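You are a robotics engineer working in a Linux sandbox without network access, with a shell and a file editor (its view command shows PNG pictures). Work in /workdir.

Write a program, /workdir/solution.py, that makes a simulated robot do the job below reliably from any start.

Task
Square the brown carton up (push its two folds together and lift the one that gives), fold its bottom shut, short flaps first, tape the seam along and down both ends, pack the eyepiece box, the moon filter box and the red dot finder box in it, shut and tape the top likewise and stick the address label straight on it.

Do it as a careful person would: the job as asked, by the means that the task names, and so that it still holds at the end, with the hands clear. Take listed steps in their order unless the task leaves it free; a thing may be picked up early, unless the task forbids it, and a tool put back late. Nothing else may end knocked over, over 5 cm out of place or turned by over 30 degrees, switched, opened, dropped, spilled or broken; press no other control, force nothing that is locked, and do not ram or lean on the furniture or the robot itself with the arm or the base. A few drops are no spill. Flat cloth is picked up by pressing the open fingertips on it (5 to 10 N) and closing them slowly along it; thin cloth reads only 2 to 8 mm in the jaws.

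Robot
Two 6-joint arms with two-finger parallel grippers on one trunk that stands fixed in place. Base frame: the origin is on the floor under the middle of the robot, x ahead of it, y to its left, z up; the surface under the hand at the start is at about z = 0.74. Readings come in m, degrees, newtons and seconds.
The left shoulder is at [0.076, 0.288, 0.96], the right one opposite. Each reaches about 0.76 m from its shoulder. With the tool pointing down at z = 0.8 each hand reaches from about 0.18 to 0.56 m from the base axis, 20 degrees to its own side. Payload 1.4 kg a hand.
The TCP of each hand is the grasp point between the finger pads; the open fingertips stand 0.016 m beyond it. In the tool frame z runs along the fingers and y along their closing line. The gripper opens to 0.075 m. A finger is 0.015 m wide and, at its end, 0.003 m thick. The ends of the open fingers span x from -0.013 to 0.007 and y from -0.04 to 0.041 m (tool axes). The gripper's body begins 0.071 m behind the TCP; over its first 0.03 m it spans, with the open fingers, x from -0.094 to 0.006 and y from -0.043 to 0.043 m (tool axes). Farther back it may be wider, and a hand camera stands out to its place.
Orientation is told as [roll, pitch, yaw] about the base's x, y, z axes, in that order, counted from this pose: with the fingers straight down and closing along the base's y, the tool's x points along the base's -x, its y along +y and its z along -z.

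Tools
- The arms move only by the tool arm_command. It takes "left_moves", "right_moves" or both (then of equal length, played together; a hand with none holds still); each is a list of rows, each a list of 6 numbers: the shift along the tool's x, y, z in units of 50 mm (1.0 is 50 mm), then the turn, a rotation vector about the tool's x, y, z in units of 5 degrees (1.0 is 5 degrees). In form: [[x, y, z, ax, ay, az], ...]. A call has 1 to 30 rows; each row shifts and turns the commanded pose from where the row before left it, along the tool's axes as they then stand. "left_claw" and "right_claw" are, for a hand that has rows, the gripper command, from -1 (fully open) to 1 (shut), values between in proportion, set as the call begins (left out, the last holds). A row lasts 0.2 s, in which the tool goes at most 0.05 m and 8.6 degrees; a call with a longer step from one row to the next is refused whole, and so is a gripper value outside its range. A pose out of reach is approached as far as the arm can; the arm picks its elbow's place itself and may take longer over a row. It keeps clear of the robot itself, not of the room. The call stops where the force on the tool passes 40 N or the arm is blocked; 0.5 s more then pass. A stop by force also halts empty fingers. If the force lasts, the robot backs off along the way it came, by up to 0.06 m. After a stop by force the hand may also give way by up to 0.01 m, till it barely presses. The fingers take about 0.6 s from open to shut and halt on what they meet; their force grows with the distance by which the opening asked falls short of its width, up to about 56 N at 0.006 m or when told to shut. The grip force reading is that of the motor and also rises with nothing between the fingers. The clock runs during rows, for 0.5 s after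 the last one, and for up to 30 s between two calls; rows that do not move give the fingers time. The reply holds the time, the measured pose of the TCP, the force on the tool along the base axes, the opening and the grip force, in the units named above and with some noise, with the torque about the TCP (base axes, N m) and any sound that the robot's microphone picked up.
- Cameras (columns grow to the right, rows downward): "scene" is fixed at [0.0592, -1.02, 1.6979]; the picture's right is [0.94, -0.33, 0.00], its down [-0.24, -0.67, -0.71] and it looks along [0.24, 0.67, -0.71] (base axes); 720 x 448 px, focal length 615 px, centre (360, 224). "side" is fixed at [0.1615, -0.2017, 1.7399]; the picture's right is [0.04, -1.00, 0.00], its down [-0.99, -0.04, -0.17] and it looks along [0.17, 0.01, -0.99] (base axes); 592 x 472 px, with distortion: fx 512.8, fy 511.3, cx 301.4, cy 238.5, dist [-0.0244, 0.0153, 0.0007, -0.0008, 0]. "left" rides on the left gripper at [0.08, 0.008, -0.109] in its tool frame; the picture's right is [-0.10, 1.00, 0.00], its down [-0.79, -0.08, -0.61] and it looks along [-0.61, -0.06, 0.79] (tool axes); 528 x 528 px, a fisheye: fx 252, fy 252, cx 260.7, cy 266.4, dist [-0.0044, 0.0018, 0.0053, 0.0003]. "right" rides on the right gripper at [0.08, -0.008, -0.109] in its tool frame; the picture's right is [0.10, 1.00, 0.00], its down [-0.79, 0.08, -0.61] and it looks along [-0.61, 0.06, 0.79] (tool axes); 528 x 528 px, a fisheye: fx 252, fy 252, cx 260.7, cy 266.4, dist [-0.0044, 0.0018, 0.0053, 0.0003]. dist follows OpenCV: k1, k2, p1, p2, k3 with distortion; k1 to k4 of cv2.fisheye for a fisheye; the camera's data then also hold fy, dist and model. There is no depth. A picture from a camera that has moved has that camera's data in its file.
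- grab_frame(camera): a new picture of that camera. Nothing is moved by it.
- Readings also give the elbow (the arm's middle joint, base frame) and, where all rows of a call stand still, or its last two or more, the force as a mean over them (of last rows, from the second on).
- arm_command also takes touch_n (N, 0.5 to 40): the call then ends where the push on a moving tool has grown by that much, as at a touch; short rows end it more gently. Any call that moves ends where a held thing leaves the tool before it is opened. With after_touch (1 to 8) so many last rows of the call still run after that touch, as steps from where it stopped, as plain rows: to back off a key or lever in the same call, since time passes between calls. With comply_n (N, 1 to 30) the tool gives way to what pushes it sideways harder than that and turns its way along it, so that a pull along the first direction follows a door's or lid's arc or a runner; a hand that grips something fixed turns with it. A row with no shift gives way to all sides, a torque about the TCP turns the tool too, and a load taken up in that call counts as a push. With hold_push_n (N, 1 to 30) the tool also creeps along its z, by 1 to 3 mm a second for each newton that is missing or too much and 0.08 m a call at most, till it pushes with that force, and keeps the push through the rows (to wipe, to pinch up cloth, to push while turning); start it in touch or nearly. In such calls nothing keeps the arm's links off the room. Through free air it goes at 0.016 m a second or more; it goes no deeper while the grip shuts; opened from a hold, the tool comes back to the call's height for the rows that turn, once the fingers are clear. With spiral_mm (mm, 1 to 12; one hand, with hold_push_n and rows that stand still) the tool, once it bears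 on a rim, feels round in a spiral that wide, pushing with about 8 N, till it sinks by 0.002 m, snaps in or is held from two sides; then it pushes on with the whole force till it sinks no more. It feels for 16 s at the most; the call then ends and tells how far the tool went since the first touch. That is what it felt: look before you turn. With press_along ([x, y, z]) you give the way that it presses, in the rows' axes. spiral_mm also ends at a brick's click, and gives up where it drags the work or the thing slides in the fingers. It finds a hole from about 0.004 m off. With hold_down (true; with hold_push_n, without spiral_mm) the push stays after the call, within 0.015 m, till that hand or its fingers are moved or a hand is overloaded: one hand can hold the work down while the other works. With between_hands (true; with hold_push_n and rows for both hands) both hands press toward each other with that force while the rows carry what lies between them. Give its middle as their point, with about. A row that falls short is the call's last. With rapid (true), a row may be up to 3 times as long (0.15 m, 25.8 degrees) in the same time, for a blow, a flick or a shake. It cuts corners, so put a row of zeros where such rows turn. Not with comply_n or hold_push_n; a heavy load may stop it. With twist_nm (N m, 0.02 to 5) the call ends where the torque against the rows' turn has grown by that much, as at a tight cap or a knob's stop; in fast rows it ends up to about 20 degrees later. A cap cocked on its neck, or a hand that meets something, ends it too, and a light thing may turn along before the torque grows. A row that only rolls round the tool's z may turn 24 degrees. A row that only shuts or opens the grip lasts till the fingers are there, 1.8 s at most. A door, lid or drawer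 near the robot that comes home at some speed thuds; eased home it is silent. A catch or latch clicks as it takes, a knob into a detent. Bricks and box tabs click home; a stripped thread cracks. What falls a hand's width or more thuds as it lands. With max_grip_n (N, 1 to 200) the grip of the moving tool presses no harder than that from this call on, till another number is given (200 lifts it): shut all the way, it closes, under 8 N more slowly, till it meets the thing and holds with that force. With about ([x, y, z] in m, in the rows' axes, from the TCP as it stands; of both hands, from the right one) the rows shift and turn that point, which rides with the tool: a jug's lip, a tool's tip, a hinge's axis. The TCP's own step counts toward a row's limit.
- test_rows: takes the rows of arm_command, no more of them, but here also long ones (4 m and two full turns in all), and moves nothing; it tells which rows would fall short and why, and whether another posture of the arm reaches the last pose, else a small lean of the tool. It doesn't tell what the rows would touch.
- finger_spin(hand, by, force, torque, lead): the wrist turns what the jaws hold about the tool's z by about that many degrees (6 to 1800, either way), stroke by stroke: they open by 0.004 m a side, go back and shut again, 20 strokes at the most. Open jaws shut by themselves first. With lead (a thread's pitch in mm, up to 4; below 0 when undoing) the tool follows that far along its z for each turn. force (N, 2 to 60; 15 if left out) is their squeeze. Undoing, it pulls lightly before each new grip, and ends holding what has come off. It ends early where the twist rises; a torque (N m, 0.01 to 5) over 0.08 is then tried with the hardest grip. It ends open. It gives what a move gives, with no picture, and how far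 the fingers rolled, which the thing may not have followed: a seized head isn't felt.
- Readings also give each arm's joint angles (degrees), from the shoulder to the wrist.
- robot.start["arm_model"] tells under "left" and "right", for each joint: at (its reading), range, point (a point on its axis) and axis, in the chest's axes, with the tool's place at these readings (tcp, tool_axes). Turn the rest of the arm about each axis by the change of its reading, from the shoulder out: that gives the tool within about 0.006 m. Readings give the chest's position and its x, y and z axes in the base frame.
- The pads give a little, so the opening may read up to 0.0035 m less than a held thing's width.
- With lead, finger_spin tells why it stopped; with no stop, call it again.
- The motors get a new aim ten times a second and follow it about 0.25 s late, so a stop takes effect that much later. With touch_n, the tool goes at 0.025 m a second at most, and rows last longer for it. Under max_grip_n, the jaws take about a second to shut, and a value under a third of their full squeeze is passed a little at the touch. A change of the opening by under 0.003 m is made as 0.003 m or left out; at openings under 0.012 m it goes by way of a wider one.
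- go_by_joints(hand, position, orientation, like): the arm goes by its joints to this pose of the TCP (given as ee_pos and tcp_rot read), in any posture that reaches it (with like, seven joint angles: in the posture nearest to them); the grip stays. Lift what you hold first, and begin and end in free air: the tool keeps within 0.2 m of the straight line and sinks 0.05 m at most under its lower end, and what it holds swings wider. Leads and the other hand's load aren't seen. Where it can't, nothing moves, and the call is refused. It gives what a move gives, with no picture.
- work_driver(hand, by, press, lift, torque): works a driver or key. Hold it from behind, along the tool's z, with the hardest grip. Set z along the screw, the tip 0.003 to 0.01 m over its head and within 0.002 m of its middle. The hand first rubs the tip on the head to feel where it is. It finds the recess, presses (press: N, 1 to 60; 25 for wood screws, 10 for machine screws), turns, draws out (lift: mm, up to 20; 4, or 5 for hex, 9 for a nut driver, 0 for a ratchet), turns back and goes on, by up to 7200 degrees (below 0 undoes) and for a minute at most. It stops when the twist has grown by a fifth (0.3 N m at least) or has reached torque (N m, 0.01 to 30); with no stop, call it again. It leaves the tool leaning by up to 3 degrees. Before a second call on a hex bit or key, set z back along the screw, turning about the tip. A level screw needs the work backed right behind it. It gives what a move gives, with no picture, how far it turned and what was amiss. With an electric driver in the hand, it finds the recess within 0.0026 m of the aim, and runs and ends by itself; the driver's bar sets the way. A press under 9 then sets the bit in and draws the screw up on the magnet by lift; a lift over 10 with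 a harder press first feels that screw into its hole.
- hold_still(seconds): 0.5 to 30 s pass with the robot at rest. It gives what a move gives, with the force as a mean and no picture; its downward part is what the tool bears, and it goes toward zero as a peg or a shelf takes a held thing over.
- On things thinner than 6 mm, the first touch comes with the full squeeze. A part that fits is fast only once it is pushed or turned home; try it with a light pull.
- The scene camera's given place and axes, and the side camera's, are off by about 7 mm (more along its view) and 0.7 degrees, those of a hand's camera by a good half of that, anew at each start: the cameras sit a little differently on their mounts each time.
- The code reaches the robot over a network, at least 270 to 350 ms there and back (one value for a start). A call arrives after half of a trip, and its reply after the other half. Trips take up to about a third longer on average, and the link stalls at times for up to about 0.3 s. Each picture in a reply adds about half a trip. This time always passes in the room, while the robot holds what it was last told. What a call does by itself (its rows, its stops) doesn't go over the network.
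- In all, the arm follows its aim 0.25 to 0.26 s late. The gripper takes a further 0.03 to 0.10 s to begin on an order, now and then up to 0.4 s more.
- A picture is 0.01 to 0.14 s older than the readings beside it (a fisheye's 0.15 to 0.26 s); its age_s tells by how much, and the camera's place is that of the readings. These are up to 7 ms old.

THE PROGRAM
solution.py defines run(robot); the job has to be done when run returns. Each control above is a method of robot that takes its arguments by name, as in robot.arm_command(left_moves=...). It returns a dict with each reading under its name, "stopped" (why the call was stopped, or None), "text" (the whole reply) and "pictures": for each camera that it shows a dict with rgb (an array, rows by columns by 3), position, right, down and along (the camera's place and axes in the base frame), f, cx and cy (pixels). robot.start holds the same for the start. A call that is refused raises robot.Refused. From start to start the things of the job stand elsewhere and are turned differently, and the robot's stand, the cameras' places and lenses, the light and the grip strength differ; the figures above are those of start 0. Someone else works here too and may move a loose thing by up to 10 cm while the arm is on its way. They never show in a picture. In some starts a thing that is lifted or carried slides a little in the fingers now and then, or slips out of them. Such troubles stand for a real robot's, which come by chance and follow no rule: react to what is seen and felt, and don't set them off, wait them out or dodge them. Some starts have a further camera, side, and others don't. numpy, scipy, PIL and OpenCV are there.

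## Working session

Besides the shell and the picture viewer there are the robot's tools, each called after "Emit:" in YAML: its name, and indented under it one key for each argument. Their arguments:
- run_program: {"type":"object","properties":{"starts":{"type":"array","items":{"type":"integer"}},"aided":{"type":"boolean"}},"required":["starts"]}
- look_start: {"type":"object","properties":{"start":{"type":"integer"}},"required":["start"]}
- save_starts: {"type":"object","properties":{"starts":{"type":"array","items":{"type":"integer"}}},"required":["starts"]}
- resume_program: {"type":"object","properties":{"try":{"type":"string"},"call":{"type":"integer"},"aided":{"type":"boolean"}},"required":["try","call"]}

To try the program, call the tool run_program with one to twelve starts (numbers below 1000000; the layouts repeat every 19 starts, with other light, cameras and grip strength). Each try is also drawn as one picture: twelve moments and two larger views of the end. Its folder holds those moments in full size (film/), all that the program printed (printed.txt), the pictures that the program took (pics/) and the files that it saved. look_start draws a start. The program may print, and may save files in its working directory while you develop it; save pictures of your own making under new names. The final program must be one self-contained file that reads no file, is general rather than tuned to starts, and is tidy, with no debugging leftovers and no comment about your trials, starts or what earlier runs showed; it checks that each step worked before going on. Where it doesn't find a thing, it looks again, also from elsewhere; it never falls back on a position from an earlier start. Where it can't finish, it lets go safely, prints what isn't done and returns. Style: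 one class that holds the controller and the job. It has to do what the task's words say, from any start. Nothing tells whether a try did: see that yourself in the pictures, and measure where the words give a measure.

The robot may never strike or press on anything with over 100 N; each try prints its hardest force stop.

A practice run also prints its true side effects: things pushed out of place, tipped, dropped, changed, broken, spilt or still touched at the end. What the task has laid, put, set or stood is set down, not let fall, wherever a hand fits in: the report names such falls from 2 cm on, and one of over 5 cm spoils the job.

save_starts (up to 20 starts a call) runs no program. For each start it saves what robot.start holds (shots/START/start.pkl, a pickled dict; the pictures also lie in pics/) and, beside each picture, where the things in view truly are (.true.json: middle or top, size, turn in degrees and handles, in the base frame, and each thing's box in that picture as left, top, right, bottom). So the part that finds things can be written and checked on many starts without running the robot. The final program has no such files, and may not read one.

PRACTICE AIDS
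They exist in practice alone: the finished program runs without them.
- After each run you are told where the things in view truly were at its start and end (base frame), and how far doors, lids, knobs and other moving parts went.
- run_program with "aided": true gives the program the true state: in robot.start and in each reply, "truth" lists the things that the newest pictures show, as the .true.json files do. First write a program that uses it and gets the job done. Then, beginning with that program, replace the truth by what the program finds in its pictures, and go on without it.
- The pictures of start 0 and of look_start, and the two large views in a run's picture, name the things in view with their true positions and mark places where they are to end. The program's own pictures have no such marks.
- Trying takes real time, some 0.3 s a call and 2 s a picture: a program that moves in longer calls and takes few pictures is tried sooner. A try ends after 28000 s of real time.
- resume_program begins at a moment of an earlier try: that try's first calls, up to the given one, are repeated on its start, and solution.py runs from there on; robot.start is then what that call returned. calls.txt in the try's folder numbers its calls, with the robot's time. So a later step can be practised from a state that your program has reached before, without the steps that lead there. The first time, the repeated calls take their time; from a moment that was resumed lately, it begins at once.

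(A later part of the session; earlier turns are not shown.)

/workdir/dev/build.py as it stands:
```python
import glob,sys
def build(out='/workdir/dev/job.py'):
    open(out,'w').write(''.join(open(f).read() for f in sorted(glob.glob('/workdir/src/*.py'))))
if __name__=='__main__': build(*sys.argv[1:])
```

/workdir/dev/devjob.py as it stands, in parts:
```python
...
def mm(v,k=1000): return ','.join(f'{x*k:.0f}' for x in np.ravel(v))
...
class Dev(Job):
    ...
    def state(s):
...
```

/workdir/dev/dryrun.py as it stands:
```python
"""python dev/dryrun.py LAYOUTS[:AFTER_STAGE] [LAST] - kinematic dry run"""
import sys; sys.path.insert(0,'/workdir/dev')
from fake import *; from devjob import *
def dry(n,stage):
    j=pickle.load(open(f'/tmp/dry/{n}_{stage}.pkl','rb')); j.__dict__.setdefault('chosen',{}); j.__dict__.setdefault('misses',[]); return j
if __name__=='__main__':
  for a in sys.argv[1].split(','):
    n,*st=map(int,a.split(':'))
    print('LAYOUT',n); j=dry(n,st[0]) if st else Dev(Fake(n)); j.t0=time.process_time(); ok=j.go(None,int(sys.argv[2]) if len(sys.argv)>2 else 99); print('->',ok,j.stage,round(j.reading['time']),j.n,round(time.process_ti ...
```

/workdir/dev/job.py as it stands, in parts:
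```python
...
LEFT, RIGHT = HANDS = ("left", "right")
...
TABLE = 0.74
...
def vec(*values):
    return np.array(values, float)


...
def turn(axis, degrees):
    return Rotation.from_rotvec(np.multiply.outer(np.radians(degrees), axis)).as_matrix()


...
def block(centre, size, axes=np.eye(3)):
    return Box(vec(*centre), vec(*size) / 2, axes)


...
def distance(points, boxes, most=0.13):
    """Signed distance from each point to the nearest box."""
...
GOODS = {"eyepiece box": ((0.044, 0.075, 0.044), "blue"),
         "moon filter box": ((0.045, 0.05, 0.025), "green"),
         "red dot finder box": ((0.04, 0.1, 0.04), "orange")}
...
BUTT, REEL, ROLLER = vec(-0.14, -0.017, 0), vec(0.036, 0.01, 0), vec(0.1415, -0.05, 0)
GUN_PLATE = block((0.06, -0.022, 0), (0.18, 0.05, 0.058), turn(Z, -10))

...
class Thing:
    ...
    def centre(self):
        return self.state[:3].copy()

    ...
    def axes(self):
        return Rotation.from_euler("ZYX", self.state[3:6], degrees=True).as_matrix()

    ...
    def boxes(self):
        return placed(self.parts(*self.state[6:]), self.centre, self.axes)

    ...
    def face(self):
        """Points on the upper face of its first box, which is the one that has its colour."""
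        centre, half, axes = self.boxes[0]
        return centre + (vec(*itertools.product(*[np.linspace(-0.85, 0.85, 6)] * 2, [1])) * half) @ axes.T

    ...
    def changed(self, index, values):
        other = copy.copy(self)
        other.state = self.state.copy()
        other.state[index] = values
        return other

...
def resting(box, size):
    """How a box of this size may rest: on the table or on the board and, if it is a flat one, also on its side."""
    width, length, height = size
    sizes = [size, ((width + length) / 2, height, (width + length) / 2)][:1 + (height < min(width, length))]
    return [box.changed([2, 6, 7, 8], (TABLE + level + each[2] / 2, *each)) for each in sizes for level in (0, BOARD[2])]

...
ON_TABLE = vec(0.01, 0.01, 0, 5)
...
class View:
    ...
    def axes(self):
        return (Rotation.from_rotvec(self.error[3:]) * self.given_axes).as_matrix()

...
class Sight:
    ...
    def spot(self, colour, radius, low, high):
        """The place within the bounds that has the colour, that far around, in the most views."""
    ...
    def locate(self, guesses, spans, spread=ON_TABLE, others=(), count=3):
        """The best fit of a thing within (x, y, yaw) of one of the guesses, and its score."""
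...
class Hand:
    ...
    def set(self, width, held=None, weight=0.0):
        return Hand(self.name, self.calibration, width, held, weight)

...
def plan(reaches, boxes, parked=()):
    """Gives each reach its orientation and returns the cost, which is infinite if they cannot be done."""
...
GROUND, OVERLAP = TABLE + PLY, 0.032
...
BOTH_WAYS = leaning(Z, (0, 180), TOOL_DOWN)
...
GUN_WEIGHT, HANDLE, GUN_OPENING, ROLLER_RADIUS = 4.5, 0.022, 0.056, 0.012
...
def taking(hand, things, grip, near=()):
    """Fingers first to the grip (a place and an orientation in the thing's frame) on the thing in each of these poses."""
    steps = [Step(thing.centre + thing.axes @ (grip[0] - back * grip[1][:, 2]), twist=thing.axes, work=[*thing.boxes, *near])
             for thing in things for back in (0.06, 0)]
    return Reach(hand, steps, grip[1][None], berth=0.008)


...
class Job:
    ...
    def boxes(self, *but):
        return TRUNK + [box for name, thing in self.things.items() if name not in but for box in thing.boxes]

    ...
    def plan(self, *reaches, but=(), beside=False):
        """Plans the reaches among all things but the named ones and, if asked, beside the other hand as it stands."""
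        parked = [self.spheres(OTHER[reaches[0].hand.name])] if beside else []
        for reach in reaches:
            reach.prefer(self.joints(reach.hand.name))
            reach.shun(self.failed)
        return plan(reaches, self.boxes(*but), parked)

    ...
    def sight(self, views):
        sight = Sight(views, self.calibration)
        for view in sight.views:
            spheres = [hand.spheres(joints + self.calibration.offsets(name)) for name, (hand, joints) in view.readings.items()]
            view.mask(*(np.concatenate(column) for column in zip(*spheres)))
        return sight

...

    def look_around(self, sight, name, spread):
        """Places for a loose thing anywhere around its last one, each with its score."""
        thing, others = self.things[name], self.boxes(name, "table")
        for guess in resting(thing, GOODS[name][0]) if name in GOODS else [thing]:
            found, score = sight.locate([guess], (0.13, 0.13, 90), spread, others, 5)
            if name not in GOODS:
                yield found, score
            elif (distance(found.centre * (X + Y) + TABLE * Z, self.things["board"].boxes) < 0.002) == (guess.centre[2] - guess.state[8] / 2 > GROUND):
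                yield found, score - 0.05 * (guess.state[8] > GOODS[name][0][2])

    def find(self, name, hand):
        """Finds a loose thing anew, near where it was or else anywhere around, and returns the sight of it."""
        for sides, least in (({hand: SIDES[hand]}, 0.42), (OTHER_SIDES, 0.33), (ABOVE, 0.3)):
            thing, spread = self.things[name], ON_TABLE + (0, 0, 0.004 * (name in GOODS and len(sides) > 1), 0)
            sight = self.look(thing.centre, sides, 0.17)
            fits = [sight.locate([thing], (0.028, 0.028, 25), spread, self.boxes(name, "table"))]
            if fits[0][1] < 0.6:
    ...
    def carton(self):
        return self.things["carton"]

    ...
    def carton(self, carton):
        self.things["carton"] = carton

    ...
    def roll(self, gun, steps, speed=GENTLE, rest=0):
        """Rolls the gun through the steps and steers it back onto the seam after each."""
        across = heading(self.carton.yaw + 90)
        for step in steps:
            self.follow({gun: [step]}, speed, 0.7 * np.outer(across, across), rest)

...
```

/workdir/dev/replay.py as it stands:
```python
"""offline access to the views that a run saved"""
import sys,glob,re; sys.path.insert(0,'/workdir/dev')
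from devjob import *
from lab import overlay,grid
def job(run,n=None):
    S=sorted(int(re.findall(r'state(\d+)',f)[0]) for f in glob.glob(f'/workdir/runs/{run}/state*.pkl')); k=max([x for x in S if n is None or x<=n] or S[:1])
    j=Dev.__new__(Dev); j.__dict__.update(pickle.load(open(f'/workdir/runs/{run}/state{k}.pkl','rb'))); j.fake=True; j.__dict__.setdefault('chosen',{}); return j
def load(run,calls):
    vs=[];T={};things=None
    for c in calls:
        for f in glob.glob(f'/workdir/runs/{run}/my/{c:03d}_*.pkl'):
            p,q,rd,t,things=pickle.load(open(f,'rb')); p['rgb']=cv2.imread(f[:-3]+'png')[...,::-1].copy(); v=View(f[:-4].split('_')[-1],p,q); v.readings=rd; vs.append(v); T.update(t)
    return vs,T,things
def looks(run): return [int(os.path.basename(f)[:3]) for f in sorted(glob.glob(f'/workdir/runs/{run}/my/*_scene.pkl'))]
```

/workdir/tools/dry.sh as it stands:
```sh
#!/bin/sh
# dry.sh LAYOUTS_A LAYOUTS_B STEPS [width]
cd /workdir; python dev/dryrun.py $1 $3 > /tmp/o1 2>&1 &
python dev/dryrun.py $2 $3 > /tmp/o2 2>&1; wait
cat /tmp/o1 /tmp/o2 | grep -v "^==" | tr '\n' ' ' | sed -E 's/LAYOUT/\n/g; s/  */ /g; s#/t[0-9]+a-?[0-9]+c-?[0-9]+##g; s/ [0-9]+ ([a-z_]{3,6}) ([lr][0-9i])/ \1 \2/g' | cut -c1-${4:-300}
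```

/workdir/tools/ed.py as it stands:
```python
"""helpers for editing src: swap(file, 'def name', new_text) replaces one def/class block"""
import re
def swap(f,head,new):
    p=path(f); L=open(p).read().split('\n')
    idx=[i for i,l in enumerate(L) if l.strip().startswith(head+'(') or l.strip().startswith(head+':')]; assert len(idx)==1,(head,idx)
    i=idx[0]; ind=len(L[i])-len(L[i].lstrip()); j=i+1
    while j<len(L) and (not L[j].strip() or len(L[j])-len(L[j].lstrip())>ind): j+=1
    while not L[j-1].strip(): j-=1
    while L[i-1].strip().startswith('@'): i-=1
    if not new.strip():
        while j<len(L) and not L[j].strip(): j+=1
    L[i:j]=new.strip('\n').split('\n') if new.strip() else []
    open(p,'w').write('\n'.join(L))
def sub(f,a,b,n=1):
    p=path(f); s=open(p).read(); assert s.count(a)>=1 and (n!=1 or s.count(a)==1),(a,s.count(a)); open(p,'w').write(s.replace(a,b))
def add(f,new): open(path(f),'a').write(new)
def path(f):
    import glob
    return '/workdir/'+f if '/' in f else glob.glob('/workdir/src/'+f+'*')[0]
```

```bash
cd /workdir && sed -n 222,335p src/c_vision.py; ls runs/084_start210/my | tail -30 | tr '\n' ' '; grep -n "" runs/084_start210/trace.txt | tail -60 | cut -c1-220
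```

```text
        step = np.zeros(len(drift))
        for _ in range(4):
            weighted = slopes.T * (weights / (1 + ((misses - slopes @ step) / scale) ** 2) ** 2)
            total = weighted @ slopes + certainty
            step = np.linalg.solve(total, weighted @ misses - certainty @ drift)
        return step, total

    def tie(self):
        """Turns the views so that the rays to the same features meet."""
        finder, features, pairs = cv2.SIFT_create(900, contrastThreshold=0.015), [], []
        for view in self.views:
            points, looks = finder.detectAndCompute(cv2.cvtColor(view.rgb, cv2.COLOR_RGB2GRAY),
                                                    cv2.erode(view.free, np.ones((7, 7), np.uint8)))
            pixels = vec(*[point.pt for point in points]) - 0.25
            features.append((pixels, view.rays(pixels), np.sqrt(looks / looks.sum(1, keepdims=True))))
        for (i, a), (j, b) in itertools.combinations(enumerate(features), 2):
            unlike = 1 - a[2] @ b[2].T
            match, two = unlike.argmin(1), np.partition(unlike, 1, axis=1)[:, :2]
            good = (two[:, 0] < 0.6 * two[:, 1]) & (unlike.argmin(0)[match] == np.arange(len(match)))
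            good &= norm(a[0] - b[0][match]) > 5
            if good.any() and norm(self.views[i].eye - self.views[j].eye) > 0.05:
                pairs.append((i, j, a[1][good], b[1][match[good]]))

        def skew(first, second, first_rays, second_rays):
            base, a, b = unit(second.eye - first.eye), first_rays @ first.axes.T, second_rays @ second.axes.T
            return 250 * dot(cross(base, a), b) / np.sqrt(2 - (a @ base) ** 2 - (b @ base) ** 2)

        errors, steps = self.errors, 1e-6 * np.eye(6)
        for scale in (16, 10, 6, 3, 1.5, 1.5):
            views, slopes, misses, weights = self.with_errors(errors), [], [], []
            for i, j, *rays in pairs:
                miss = skew(views[i], views[j], *rays)
                slope = np.zeros((len(miss), len(views), 6))
                slope[:, i] = np.transpose([skew(views[i].nudged(step), views[j], *rays) - miss for step in steps])
                slope[:, j] = np.transpose([skew(views[i], views[j].nudged(step), *rays) - miss for step in steps])
                slopes.append(slope.reshape(len(miss), -1) / 1e-6)
                misses.append(-miss)
                weights.append(np.full(len(miss), 1 / scale ** 2 / (1 + len(miss) / 20)))
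            step, total = self.solve(self.certainty, errors - self.errors, np.vstack(slopes), np.concatenate(misses),
                                     np.concatenate(weights), scale)
            errors = errors + step
        self.errors, self.certainty, self.views = errors, total, self.with_errors(errors)

    def share(self, points, colour, boxes=()):
        """The share of the sightings of the points in which they have the colour."""
        seen = [sample(view.coloured(colour), view.project(points[view.sees(points, boxes)])) for view in self.views]
        return np.concatenate(seen + [[0]]).mean()

    def redder(self, points, beside, normal):
        """By how much all points of a face are redder than those beside them, in the view that shows that best."""
        contrasts = [0.0]
        for view in self.views:
            if unit(view.eye - points[0]) @ normal > 0.15 and view.sees(np.vstack([points, beside])).all():
                inner, outer = (np.log(sample(view.rgb, view.project(each)) + 10.0) @ vec(1, 0, -1) for each in (points, beside))
                contrasts.append(inner.min() - np.median(outer))
        return max(contrasts)

    def odd(self, points, boxes):
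        """Those of the points on a plain face that a view shows in another tint than most."""
        odd = np.zeros(len(points), bool)
        for view in self.views:
            if (seen := view.sees(points, boxes)).any():
                tints = np.diff(np.log(sample(view.rgb, view.project(points[seen])) + 10.0))
                odd[seen] |= norm(tints - np.median(tints, 0)) > 0.33
        return points[odd]

    def spot(self, colour, radius, low, high):
        """The place within the bounds that has the colour, that far around, in the most views."""
        grid = np.mgrid[tuple(slice(a, b + 1e-6, 0.008) for a, b in zip(low, high))].reshape(3, -1).T
        votes, voters = 0, 0.5
        for view in self.views:
            pixels = view.project(grid)
            size = radius * view.focus[0] / np.clip(norm((vec(*low) + high) / 2 - view.eye), 0.3, 2)
            free = sample(view.free, pixels)
            votes, voters = votes + free * sample(blur(view.coloured(colour), 0.6 * size), pixels), voters + free
        return grid[np.argmax(votes / voters)]

    def scan(self, thing, index, values, others=()):
        """The thing with that one of the values in its state which fits the edges best."""
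        def agreement(guess):
            edges, total = outline.of(guess), 0
            for view in self.views:
                seen = edges[view.sees_edges(edges, guess.boxes + list(others))]
                sigma = max(2, round(0.003 * view.focus[0] / norm(thing.centre - view.eye)))
                total += view.edge_fit(seen[:, 0], seen[:, 1], None, sigma).sum()
            return total

        outline = Outline(thing, 0.012)
        return max((thing.changed(index, value) for value in values), key=agreement)

    def search(self, thing, spans, others=(), count=3):
        """Likely places of the thing within (x, y, yaw) of where it is, each after its score."""
        size = max(norm(box.centre - thing.centre) + norm(box.half) for box in thing.boxes)
        edges = Outline(thing, np.clip(size / 8, 0.008, 0.05)).of(thing)
        *shifts, yaws = (np.linspace(-span, span, 2 * int(np.ceil(span / step)) + 1)
                         for span, step in zip(spans, (0.007, 0.007, np.degrees(0.009 / size))))
        shifts = np.float32([(x, y, 0) for x, y in itertools.product(*shifts)])
        scores = np.zeros((len(yaws), len(shifts)))
        nearest = sorted(self.views, key=lambda view: -view.sees(edges[:, 0]).mean() / norm(thing.centre - view.eye))[:5]
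        for row, yaw in zip(scores, yaws):
            twist, turned = turn(Z, yaw), thing.changed(3, thing.yaw + yaw)
            moved = edges @ twist.T
            moved[:, 0] += thing.centre - twist @ thing.centre
            for view in nearest:
                seen = np.float32(moved[view.sees_edges(moved, turned.boxes + list(others))])
                sigma = max(1.5, round(0.0045 * view.focus[0] / norm(thing.centre - view.eye)))
                row += view.edge_fit(seen[:, 0] + shifts[:, None], seen[:, 1], thing.colour, sigma).sum(1)
                if thing.colour and len(seen):
                    face = np.float32(turned.face[view.sees(turned.face, turned.boxes + list(others))])
                    row += AREA * len(seen) / (len(face) + 5) * sample(view.coloured(thing.colour), view.project(face + shifts[:, None])).sum(1)
        found = []
        for _ in range(count):
            i, j = np.unravel_index(scores.argmax(), scores.shape)
            found.append((scores[i, j], thing.changed(slice(4), np.r_[thing.centre + shifts[j], thing.yaw + yaws[i]])))
423_scene.pkl 423_scene.png 425_left.pkl 425_left.png 426_right.pkl 426_right.png 427_scene.pkl 427_scene.png 430_left.pkl 430_left.png 431_right.pkl 431_right.png 432_scene.pkl 432_scene.png 434_right.pkl 434_right.png 435_scene.pkl 435_scene.png 437_left.pkl 437_left.png 438_right.pkl 438_right.png 439_scene.pkl 439_scene.png 441_left.pkl 441_left.png 442_right.pkl 442_right.png 443_scene.pkl 443_scene.png 382:[338] 612 travel |l 333,-251,1087 e1,-1,-15 F-1,-0,-0 w72 |r 516,-391,1126 e2,-5,-33 F0,1,-6 w22 held 3,-1,-11 hd 3,-3,-12 G=510,-409,1072,122,91
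383:  lineup 340 sc54,47 seen -1,8,-4 turn 1,-0,1 true 2,9,0
384:  340 lay_ta l2.0/t36a128c128
385:[341] 615 travel |l 340,-178,1011 e-1,-1,6 F0,-0,1 w72 |r 516,-391,1127 e2,-5,-33 F0,0,-5 w22 held 4,-2,-10 hd 3,-3,-12 
386:[342] 617 close_ |l 340,-178,1010 e-1,-1,6 F-1,0,-1 w72 |r 523,-384,1053 e-3,-0,-14 F1,-1,-1 w22 held 55,-2,-3 hd 55,-2,-4 G=514,-398,947,118,91
387:[343] 618 close_ |l 340,-178,1010 e-1,-2,3 F0,1,-1 w72 |r 524,-385,1055 e3,1,-11 F0,0,-1 w0 C=307,-254,866,-48,90
388:     > stopped in row 1 (right hand): the held thing left the tool; the commanded pose is now the measured one
389:  let go at 343
390:[344] 620 let_go |l 340,-178,1011 e-0,-0,0 F-0,0,-0 w72 |r 509,-396,1093 e1,2,-8 F1,0,-0 w56 
391:[345] 621 let_go |l 320,-179,1044 e2,-1,7 F-1,3,-2 w72 |r 509,-396,1093 e1,2,-8 F-0,1,-0 w56 
392:[346] 622 let_go |l 320,-179,1044 e1,-0,7 F-1,2,-1 w72 |r 517,-396,1134 e-4,0,3 F-2,2,-1 w56 
393:[347] 625 travel |l 312,-147,1075 e3,2,-7 F1,-1,1 w72 |r 269,-291,1068 e2,-1,4 F0,-0,1 w56 
394:  track 352 sc57 at 365,-205,866 y132 err -1,1,0 y0.1 W87/88 fl 52,89,47,87 {'fB': 46, 'lB': 90, 'bB': 50, 'rB': 89} guess -18,26,0 y4
395:[353] 633 travel |l 312,-147,1075 e3,2,-7 F1,-1,1 w72 |r 484,-418,936 e-6,6,0 F-1,1,-0 w56 G=600,-536,790,142,90
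396:[356] 639 travel |l 532,-225,807 e4,2,3 F-1,1,1 w72 |r 477,-403,933 e-1,-1,-4 F-1,-0,-1 w56 
397:[360] 645 travel |l 531,-225,804 e5,1,4 F1,-2,-1 w72 |r 487,-421,937 e-0,-1,1 F-3,1,0 w56 
398:  find 363 gun sc14 at 528,-396,769 y36 err -72,140,-21 y73.7
399:  let go at 363
400:[364] 650 let_go |l 535,-207,835 e-1,-3,-11 F3,-2,-2 w72 |r 481,-429,990 e-0,-0,2 F-3,1,-2 w56 
401:[365] 654 travel |l 319,-89,1071 e3,-4,3 F2,-1,0 w72 |r 274,-255,1086 e4,-1,5 F1,-1,0 w56 
402:  track 368 sc56 at 365,-205,866 y132 err -1,0,0 y0.4 W87/88 fl 51,91,47,87 {'fB': 46, 'lB': 90, 'bB': 50, 'rB': 89} guess 0,-0,0 y0
403:[369] 659 travel |l 318,-89,1071 e2,-4,2 F1,-0,1 w72 |r 485,-418,938 e-6,3,2 F-1,2,-0 w56 
404:[372] 665 travel |l 532,-223,808 e5,5,4 F-1,2,0 w72 |r 477,-402,932 e-1,-1,-5 F2,-1,0 w56 
405:[376] 671 travel |l 531,-225,811 e3,2,10 F-3,2,1 w72 |r 486,-420,936 e-1,1,1 F-3,1,0 w56 
406:  find 379 gun sc15 at 528,-396,769 y36 err -72,140,-21 y73.7
407:  let go at 379
408:[380] 676 let_go |l 534,-205,840 e-2,-1,-11 F0,-1,0 w72 |r 481,-427,987 e-0,-0,-1 F-1,1,-1 w56 
409:[381] 679 travel |l 319,-89,1067 e3,-3,-2 F1,-0,-0 w72 |r 271,-252,1086 e0,2,5 F0,-1,1 w56 
410:  track 384 sc55 at 365,-206,866 y133 err -2,-0,0 y1.3 W87/88 fl 51,92,48,88 {'fB': 46, 'lB': 90, 'bB': 50, 'rB': 89} guess -0,-1,0 y1
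411:[385] 684 travel |l 319,-89,1066 e2,-3,-2 F0,-1,-0 w72 |r 489,-421,938 e-2,1,2 F-2,0,-1 w56 
412:[388] 690 travel |l 529,-223,796 e1,5,-8 F-4,3,1 w72 |r 478,-402,933 e1,-0,-5 F2,-1,1 w56 
413:[392] 696 travel |l 530,-225,802 e3,2,0 F-0,1,1 w72 |r 487,-420,936 e-0,1,0 F-3,0,0 w56 
414:  find 395 gun sc12 at 528,-396,769 y36 err -72,140,-21 y73.7
415:  let go at 395
416:[396] 701 let_go |l 537,-205,833 e2,-1,-12 F4,-4,-1 w72 |r 481,-428,988 e0,-0,-4 F2,-1,-0 w56 
417:[397] 704 travel |l 316,-88,1068 e0,-2,-1 F0,-1,0 w72 |r 274,-255,1083 e3,-2,2 F-0,0,1 w56 
418:  track 400 sc58 at 365,-206,866 y130 err -1,-1,0 y-1.5 W88/88 fl 52,93,47,88 {'fB': 46, 'lB': 90, 'bB': 50, 'rB': 89} guess 0,-1,0 y-3
419:[401] 709 travel |l 316,-88,1067 e-0,-2,-1 F1,-1,-0 w72 |r 489,-425,941 e-2,-3,5 F-3,2,-1 w56 
420:[404] 715 travel |l 530,-224,801 e3,4,-3 F-4,3,1 w72 |r 479,-403,932 e1,-1,-5 F2,-2,-0 w56 
421:[408] 720 travel |l 532,-227,810 e4,1,5 F2,-2,-1 w72 |r 487,-421,936 e-0,-0,1 F-2,1,-1 w56 
422:  find 411 gun sc16 at 528,-396,769 y36 err -72,140,-21 y73.7
423:  let go at 411
424:[412] 726 let_go |l 534,-209,840 e-2,-4,-10 F5,-3,-2 w72 |r 483,-430,992 e2,-0,4 F-3,1,-1 w56 
425:[413] 729 travel |l 319,-91,1070 e3,-4,2 F1,-1,0 w72 |r 274,-256,1082 e3,-2,1 F-0,-2,1 w56 
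426:  track 416 sc58 at 365,-206,866 y132 err -2,-0,0 y0.4 W87/88 fl 52,92,47,86 {'fB': 46, 'lB': 90, 'bB': 50, 'rB': 89} guess -0,1,0 y2
427:[417] 734 travel |l 319,-91,1070 e3,-4,2 F1,0,0 w72 |r 485,-421,938 e-6,1,2 F-1,0,-1 w56 
428:[420] 740 travel |l 532,-228,809 e5,-1,5 F-4,3,2 w72 |r 477,-402,933 e-0,-1,-4 F1,0,0 w56 
429:[424] 746 travel |l 529,-225,794 e-0,1,-15 F5,-3,-2 w72 |r 485,-419,937 e-2,1,1 F-2,1,0 w56 
430:  find 427 gun sc11 at 528,-396,769 y36 err -72,140,-21 y73.7
431:  let go at 427
432:[428] 752 let_go |l 532,-204,821 e-2,-1,-13 F4,-3,-2 w72 |r 480,-425,987 e0,2,-7 F-2,1,-2 w56 
433:[429] 755 travel |l 317,-88,1066 e2,-2,-2 F2,0,0 w72 |r 272,-254,1081 e2,0,0 F1,0,1 w56 
434:  track 432 sc58 at 365,-206,866 y132 err -2,-0,0 y0.3 W87/88 fl 51,92,47,85 {'fB': 46, 'lB': 90, 'bB': 50, 'rB': 89} guess -0,0,0 y-0
435:[433] 761 travel |l 317,-88,1066 e1,-2,-3 F1,-0,1 w72 |r 490,-420,935 e-1,2,-1 F-1,1,-1 w56 
436:[436] 768 travel |l 530,-229,811 e2,-1,6 F-3,3,1 w72 |r 477,-403,932 e-0,-1,-6 F2,-0,-1 w56 
437:[440] 773 travel |l 532,-227,808 e2,-4,10 F0,0,0 w72 |r 486,-420,936 e-1,0,1 F-2,1,-1 w56 
438:  find 443 gun sc16 at 528,-396,769 y36 err -72,140,-21 y73.7
439:  let go at 443
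440:[444] 778 let_go |l 534,-206,838 e-2,-1,-10 F3,-3,-2 w72 |r 477,-427,986 e-3,1,-3 F-3,1,-1 w56 
441:UNFINISHED 5 tape the bottom
```

```bash
cd /workdir && (tools/dry.sh 0:3,6:3,7:3,10:3,14:3 1:3,11:3,15:3,17:3,3:3 4 200 > /tmp/dry_lf.txt 2>&1 &) ; python - <<'E'
import cv2,numpy as np
d='runs/084_start210/my/'
import glob
fs=['354_right','355_scene','357_left','358_right','361_left','362_right']
ims=[]
for f in fs:
    i=cv2.imread(d+f+'.png'); 
    if i is None: print('none',f); continue
    ims.append(cv2.resize(i,(int(i.shape[1]*528/i.shape[0]),528)))
w=max(sum(i.shape[1] for i in ims[:3]),sum(i.shape[1] for i in ims[3:]))
rows=[np.hstack(r) for r in (ims[:3],ims[3:])]
rows=[np.pad(r,((0,0),(0,w-r.shape[1]),(0,0))) for r in rows]
cv2.imwrite('/tmp/v.png',np.vstack(rows))
E
```

```text
(no output)
```

View /tmp/v.png

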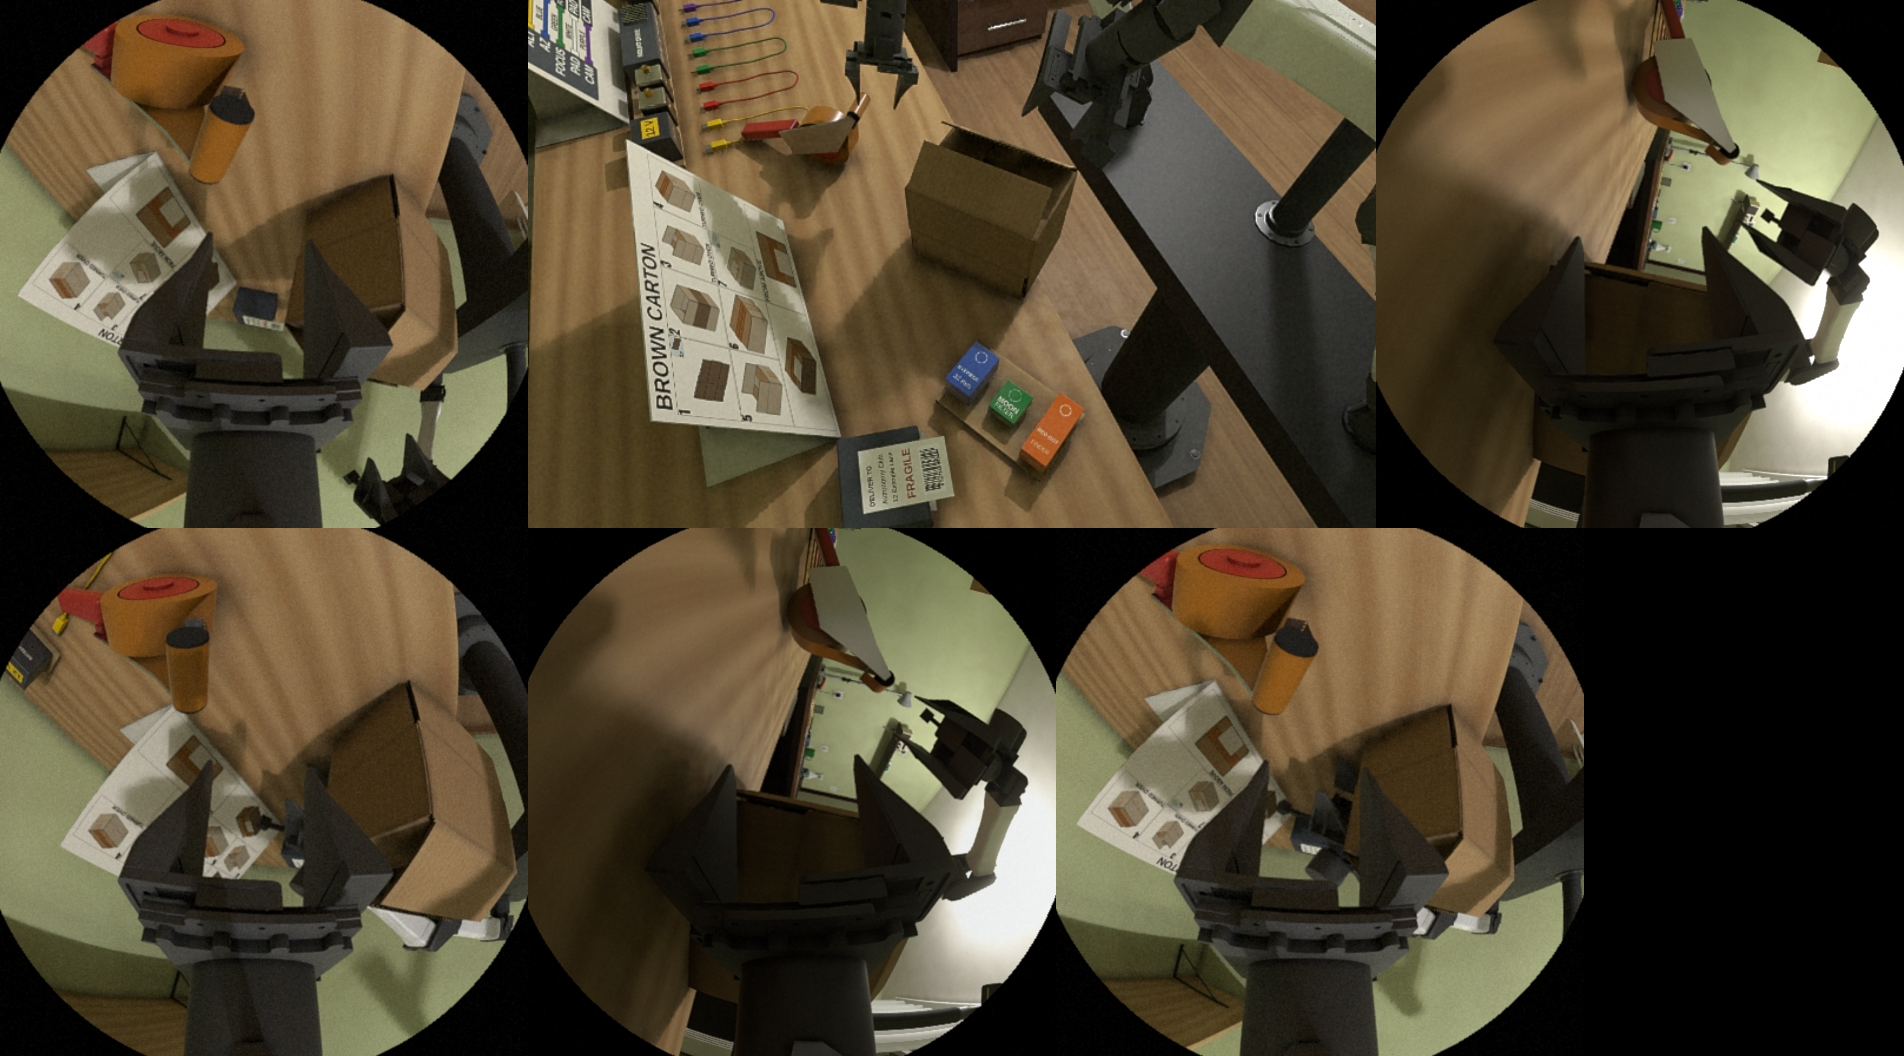

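```bash
cd /workdir && cat /tmp/dry_lf.txt; ls runs/078_start143/my | tail -12 | tr '\n' ' '; for r in 078_start143 078_start141 079_start141; do echo $r; grep -n -B3 -A1 "left the tool" runs/$r/trace.txt | cut -c1-200 | tail -12; done; python - <<'E'
import cv2,numpy as np,glob
ims=[]
for r in ('078_start143','078_start141','079_start141'):
    fs=sorted(glob.glob(f'/workdir/runs/{r}/my/*_scene.png')); f=fs[-1]; ims.append(cv2.imread(f))
    fs=sorted(glob.glob(f'/workdir/runs/{r}/my/*_right.png')); ims.append(cv2.resize(cv2.imread(fs[-1]),(448,448)))
cv2.imwrite('/tmp/v.png',np.vstack([np.hstack(ims[i:i+2]) for i in (0,2,4)]))
E
```

```text
 0 bend r4.9 l0.1 -> True 4 238 156 1 
 6 bend r6.3 l0.1 -> True 4 254 166 1 
 7 bend r5.6 l0.1 -> True 4 208 131 1 
 10 bend r6.3 l0.1 -> True 4 201 129 1 
 14 bend r6.2 l0.1 -> True 4 200 131 1 
 1 bend r5.0 l0.1 -> True 4 254 161 1 
 11 bend r5.8 l0.1 -> True 4 212 129 1 
 15 bend r5.9 l0.1 -> True 4 242 161 1 
 17 bend r6.6 l0.1 -> True 4 205 131 1 
 3 bend r6.0 l0.1 -> True 4 220 136 1 
253_scene.pkl 253_scene.png 255_right.pkl 255_right.png 256_scene.pkl 256_scene.png 257_left.pkl 257_left.png 258_right.pkl 258_right.png 259_scene.pkl 259_scene.png 078_start143
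219-  185 lay_ta r1.2/t10a178c-0 l0.9/t30a133c133
220-[186] 353 travel |l 395,10,1033 e43,129,26 F-0,0,0 w72 |r 524,-386,1241 e-15,-75,82 F0,-0,0 w0 C=310,-173,866,-45,90
221-     > heard: thud
222:     > stopped in row 17 (right hand): the held thing left the tool; the commanded pose is now the measured one
223-  let go at 186
078_start141
481-[428] 878 close_ |l 352,-65,1004 e-1,-0,-5 F2,-1,0 w72 |r 558,-253,1061 e-4,-3,-13 F-0,0,-0 w22 held 157,-33,4 hd 172,-107,27 C=324,-138,866,-47,90 G=562,-283,849,142,79
482-     > heard: thud
483-[429] 879 close_ |l 353,-64,1004 e-4,-0,-9 F2,-2,1 w72 |r 559,-254,1067 e9,-0,-7 F2,-0,-0 w0 C=320,-134,866,-47,90
484:     > stopped in row 1 (right hand): the held thing left the tool; the commanded pose is now the measured one
485-  let go at 429
079_start141
250-[218] 444 take |l 329,261,1028 e3,-2,-2 F1,-1,0 w72 |r 430,-513,813 e-7,-5,-23 F-0,1,-6 w22 held -12,-11,-2 hd -13,-13,-3 G=412,-468,815,74,1
251-  218 lay_ta r7.3/t10a178c0 l5.9/t42a127c127
252-[219] 447 travel |l 373,137,1007 e22,181,-5 F-2,1,-1 w72 |r 529,-429,950 e-4,-169,-211 F-1,0,0 w0 held 26,-16,169 hd 29,-44,217 G=570,-372,769,129,0
253:     > stopped in row 10 (right hand): the held thing left the tool; the commanded pose is now the measured one
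254-  let go at 219
```

View /tmp/v.png

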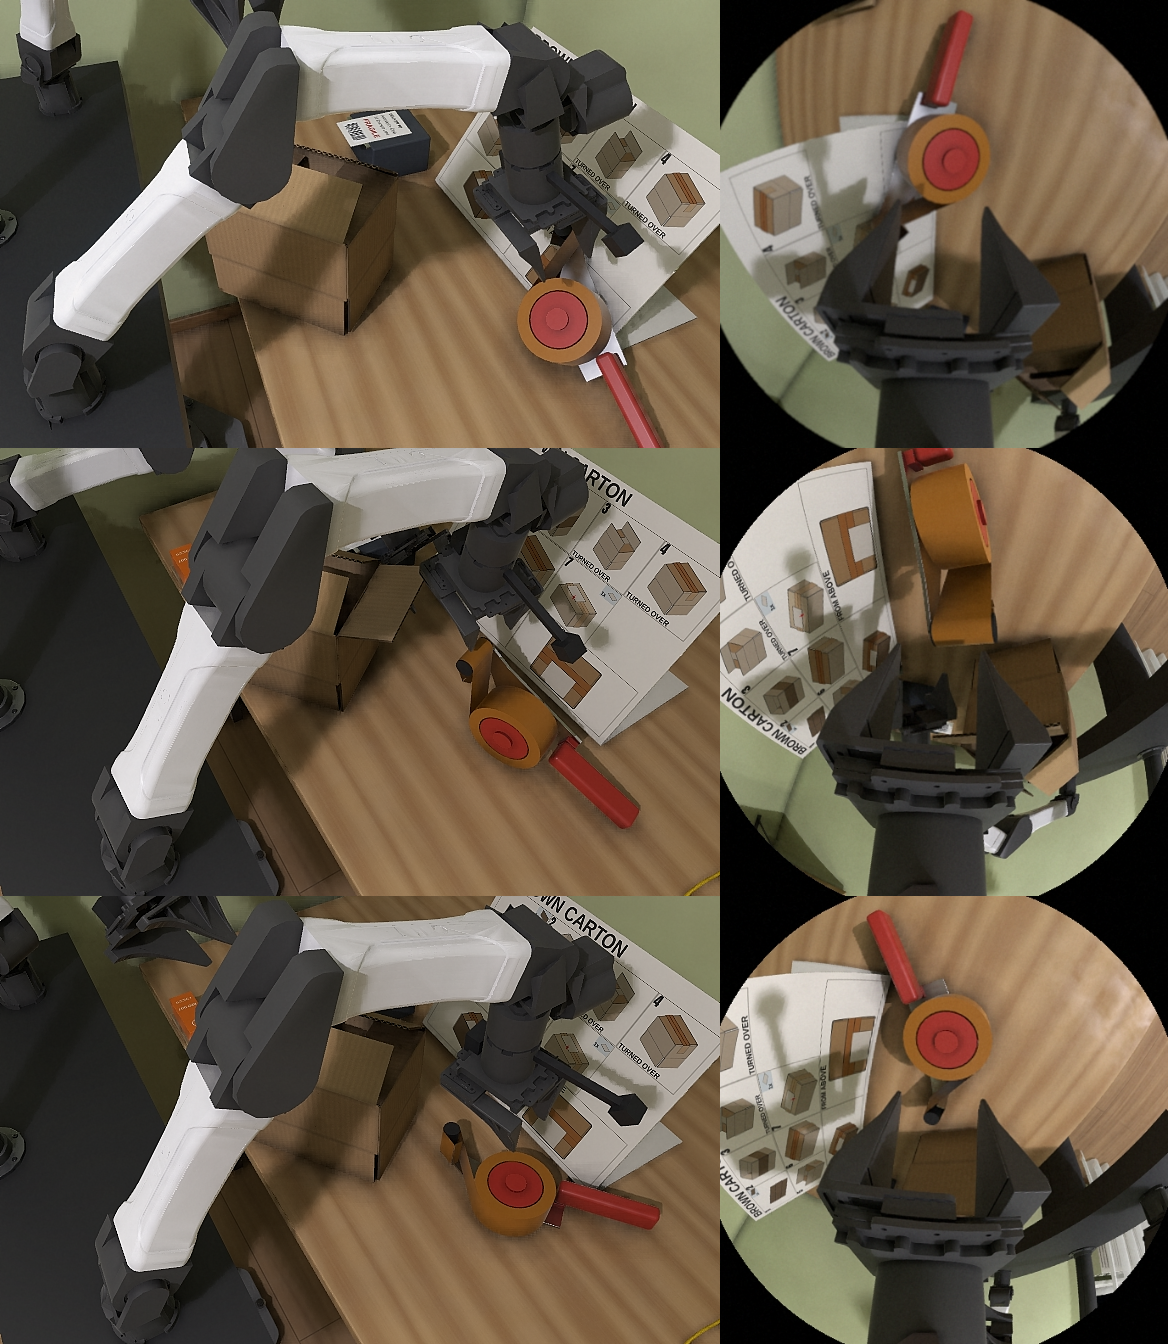

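```bash
cd /workdir && cat > /tmp/gm.py <<'E'
import sys; sys.path.insert(0,'/workdir/dev')
from replay import *
j=job('084_start210',352); print(j.things['sign'].centre, j.carton.centre, j.gun_home.state, j.things['table'].centre)
g=j.things['gun']; H=j.hands[RIGHT].set(GUN_OPENING); boxes=j.boxes('gun')
def grips(alongs,leans,rolls):
    return [(vec(a,-0.018,-0.005), turn(X,r)@turn(Y,l)@BOTH_WAYS[f],(a,l,r,f)) for a in alongs for l in leans for r in rolls for f in (0,1)]
G1=grips((-0.085,-0.05),(0,-20,20,-40,40),(0,))
G2=grips((-0.12,-0.085,-0.05),(0,-20,20,-40,40,-55,55),(0,))
G3=grips((-0.12,-0.085,-0.05),(0,-20,20,-40,40,-55,55),(0,-15,15))
def best(gun,G):
    c=[(plan([taking(H,[gun],gr[:2])],boxes),gr[2]) for gr in G]; return min(c,key=lambda p:p[0])
for x,y in ((.5,-.4),(.57,-.372),(.55,-.48),(.6,-.53),(.5,-.55),(.64,-.45)):
    print(x,y)
    for G in (G1,G2,G3):
        print('   ',' '.join('%d:%s'%(yaw,'-' if c==np.inf else '%.0f%s'%(c,'' if G is not G3 else str(w[1:]).replace(' ',''))) for yaw in range(40,230,20) for c,w in [best(g.changed([0,1,3],(x,y,yaw)),G)]))
E
time python /tmp/gm.py
```

```text
[ 0.694 -0.17   0.74 ] [ 0.365 -0.205  0.866] [  0.524  -0.502   0.769 -10.03    0.      0.   ] [0.305 0.454 0.74 ]
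0.5 -0.4
    40:0 60:0 80:0 100:0 120:0 140:0 160:0 180:0 200:0 220:0
    40:0 60:0 80:0 100:0 120:0 140:0 160:0 180:0 200:0 220:0
    40:0(0,0,0) 60:0(0,0,0) 80:0(0,-15,1) 100:0(0,-15,1) 120:0(20,0,1) 140:0(20,-15,1) 160:0(20,0,1) 180:0(20,15,1) 200:0(20,0,1) 220:0(0,15,1)
0.57 -0.372
    40:0 60:0 80:- 100:- 120:- 140:- 160:2 180:0 200:0 220:0
    40:0 60:0 80:- 100:26 120:- 140:- 160:2 180:0 200:0 220:0
    40:0(0,0,0) 60:0(0,-15,0) 80:0(0,-15,0) 100:0(20,-15,1) 120:0(20,-15,1) 140:0(20,-15,1) 160:0(20,-15,1) 180:0(20,15,1) 200:0(20,0,1) 220:0(20,15,1)
0.55 -0.48
    40:0 60:- 80:- 100:- 120:- 140:- 160:- 180:1 200:0 220:0
    40:0 60:- 80:- 100:- 120:- 140:- 160:- 180:1 200:0 220:0
    40:0(0,-15,0) 60:0(0,-15,0) 80:0(20,-15,1) 100:0(20,-15,1) 120:0(20,-15,1) 140:0(20,-15,1) 160:23(40,15,1) 180:0(20,15,1) 200:0(20,15,1) 220:0(20,15,1)
0.6 -0.53
    40:- 60:- 80:- 100:- 120:- 140:- 160:- 180:- 200:- 220:-
    40:- 60:- 80:- 100:- 120:- 140:- 160:- 180:- 200:- 220:-
    40:0(0,-15,0) 60:- 80:- 100:- 120:- 140:- 160:23(40,15,1) 180:23(40,15,1) 200:23(40,15,1) 220:0(20,15,1)
0.5 -0.55
    40:0 60:- 80:2 100:1 120:0 140:0 160:0 180:0 200:0 220:0
    40:0 60:25 80:2 100:1 120:0 140:0 160:0 180:0 200:0 220:0
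    40:0(0,0,1) 60:0(0,-15,0) 80:0(20,-15,1) 100:0(20,-15,1) 120:0(20,-15,1) 140:0(20,0,1) 160:0(20,0,1) 180:0(20,15,1) 200:0(20,15,1) 220:0(0,15,1)
0.64 -0.45
    40:0 60:- 80:- 100:- 120:- 140:- 160:- 180:- 200:- 220:-
    40:0 60:- 80:- 100:- 120:- 140:- 160:- 180:- 200:- 220:-
    40:0(0,-15,0) 60:- 80:- 100:- 120:- 140:- 160:- 180:23(40,15,1) 200:23(40,15,1) 220:23(40,15,1)
real	0m10.598s
user	0m10.718s
sys	0m0.028s
```

```bash
cd /workdir && python - <<'E'
import sys; sys.path.insert(0,'tools')
from ed import *
sub('b','''GUN_PLATE = block(''','''FLAT, LEANING, ON_EDGE = (TABLE + 0.029, 0, 0), (TABLE + 0.052, -19, -48), (TABLE + 0.051, -16, -90)  # The gun's z, pitch and roll.
GUN_PLATE = block(''')
sub('b','''        return centre + (vec(*itertools.product(*[np.linspace(-0.85, 0.85, 6)] * 2, [1])) * half) @ axes.T''',
'''        up = abs(axes[2]).argmax()
        grid = vec(*itertools.product(*[np.linspace(-0.85, 0.85, 6)] * 2, [np.sign(axes[2, up])]))
        return centre + (np.roll(grid, up - 2, 1) * half) @ axes.T''')
swap('f','def look_around','''    def look_around(self, sight, name, spread):
        """Places for a loose thing anywhere around its last one, each with its score."""
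        thing, others = self.things[name], self.boxes(name, "table")
        if name == "gun":
            red = sight.spot("red", 0.03, *(vec(*thing.centre[:2] + reach, TABLE + 0.05) for reach in (-0.25, 0.25)))
            for pose, loose in ((FLAT, 0), (LEANING, 1), (ON_EDGE, 0.3)):
                guess = thing.changed([0, 1, 2, 4, 5], (*red[:2], *pose))
                found, score = sight.locate([guess], (0.11, 0.11, 180), np.r_[spread, 0, 0] + loose * vec(0, 0, 0.008, 0, 6, 10), others, 5)
                yield found, score - 0.04 * (loose > 0)
        for guess in resting(thing, GOODS[name][0]) if name in GOODS else [thing]:
            found, score = sight.locate([guess], (0.13, 0.13, 90), spread, others, 5)
            if name not in GOODS:
                yield found, score
            elif (distance(found.centre * (X + Y) + TABLE * Z, self.things["board"].boxes) < 0.002) == (guess.centre[2] - guess.state[8] / 2 > GROUND):
                yield found, score - 0.05 * (guess.state[8] > GOODS[name][0][2])
''')
E
python dev/build.py; cat > /tmp/gf.py <<'E'
import sys; sys.path.insert(0,'/workdir/dev')
from replay import *
for run,lo,hi in (('084_start210',353,364),('078_start143',187,210),('078_start141',430,455),('079_start141',220,240)):
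    L=[n for n in looks(run) if lo<n<hi]
    for n in L:
        calls=[n,n-1]+([n-2] if os.path.exists(f'/workdir/runs/{run}/my/{n-2:03d}_left.pkl') else [])
        vs,T,things=load(run,calls); j=job(run,n); j.things=things
        if 'red tape gun' not in T: print(run,n,'not in view'); continue
        s=Job.sight(j,vs); t0=time.time(); t=T['red tape gun']
        print(run,n,len(vs),'true',mm(t['centre']),round(t['yaw']),t.get('tilt'),'guess',mm(things['gun'].centre),' | '.join(f'{sc:.2f} {mm(f.centre-t["centre"])} {mm(f.state[3:6],1)}' for f,sc in j.look_around(s,'gun',ON_TABLE)),round(time.time()-t0,1))
E
python /tmp/gf.py
```

```text
084_start210 355 2 true 600,-536,790 142 90 guess 528,-396,769 0.32 148,-39,-21 -7,0,0 | 0.26 2,11,2 134,-19,-46 | 0.39 0,9,2 148,-16,-90 | 0.13 46,70,-21 88,0,0 5.9
084_start210 359 3 true 600,-536,790 142 90 guess 528,-396,769 0.23 145,-48,-21 -15,0,0 | 0.18 -19,-32,1 158,-19,-47 | 0.25 -13,8,1 151,-16,-92 | 0.19 31,7,-21 115,0,0 9.3
084_start210 363 3 true 600,-536,790 142 90 guess 528,-396,769 0.18 95,-78,-21 -88,0,0 | 0.21 20,22,0 117,-19,-50 | 0.34 3,10,1 147,-16,-89 | 0.14 47,88,-21 91,0,0 8.8
078_start143 193 not in view
078_start143 196 2 true 651,-400,790 87 44 guess 519,-386,769 0.31 -8,-14,-21 77,0,0 | 0.33 -13,-5,-0 85,-17,-42 | 0.18 -15,-4,0 89,-16,-90 | 0.32 -8,-14,-21 77,0,0 6.4
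078_start143 201 3 true 651,-400,790 87 44 guess 519,-386,769 0.31 -8,-13,-21 77,0,0 | 0.49 -12,-4,3 87,-18,-43 | 0.21 -14,-5,1 91,-17,-91 | 0.32 -10,5,-21 80,0,0 8.8
078_start143 205 3 true 651,-400,790 87 44 guess 519,-386,769 0.33 -8,3,-21 76,0,0 | 0.36 -14,-12,1 86,-19,-47 | 0.10 -14,-26,1 -89,-14,-91 | 0.30 -5,7,-21 75,0,0 8.3
078_start141 437 not in view
078_start141 441 not in view
078_start141 444 2 true 559,-371,789 110 90 guess 567,-264,769 0.33 7,7,-20 97,0,0 | 0.32 16,10,1 98,-19,-49 | 0.56 4,-0,0 107,-17,-90 | 0.32 7,7,-20 97,0,0 5.8
078_start141 448 3 true 559,-371,789 110 90 guess 567,-264,769 0.18 9,9,-20 96,0,0 | 0.30 4,4,-1 104,-20,-50 | 0.47 5,2,-1 109,-18,-91 | 0.18 9,7,-20 96,0,0 9.1
078_start141 452 3 true 559,-371,789 110 90 guess 567,-264,769 0.18 9,4,-20 96,0,0 | 0.23 -8,-2,1 113,-19,-54 | 0.46 5,2,0 106,-17,-92 | 0.18 9,5,-20 96,0,0 9.4
079_start141 226 not in view
079_start141 229 2 true 570,-372,769 129 0 guess 493,-407,769 0.72 2,2,0 130,0,0 | 0.37 8,8,17 129,-17,-50 | 0.30 -3,4,22 137,-16,-91 | 0.72 2,2,0 130,0,0 7.0
079_start141 232 3 true 570,-372,769 129 0 guess 572,-370,769 0.71 2,3,0 129,0,0 | 0.33 -3,-10,23 141,-20,-55 | 0.32 -4,4,22 137,-14,-90 | 0.71 2,2,0 130,0,0 8.6
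079_start141 238 not in view
```

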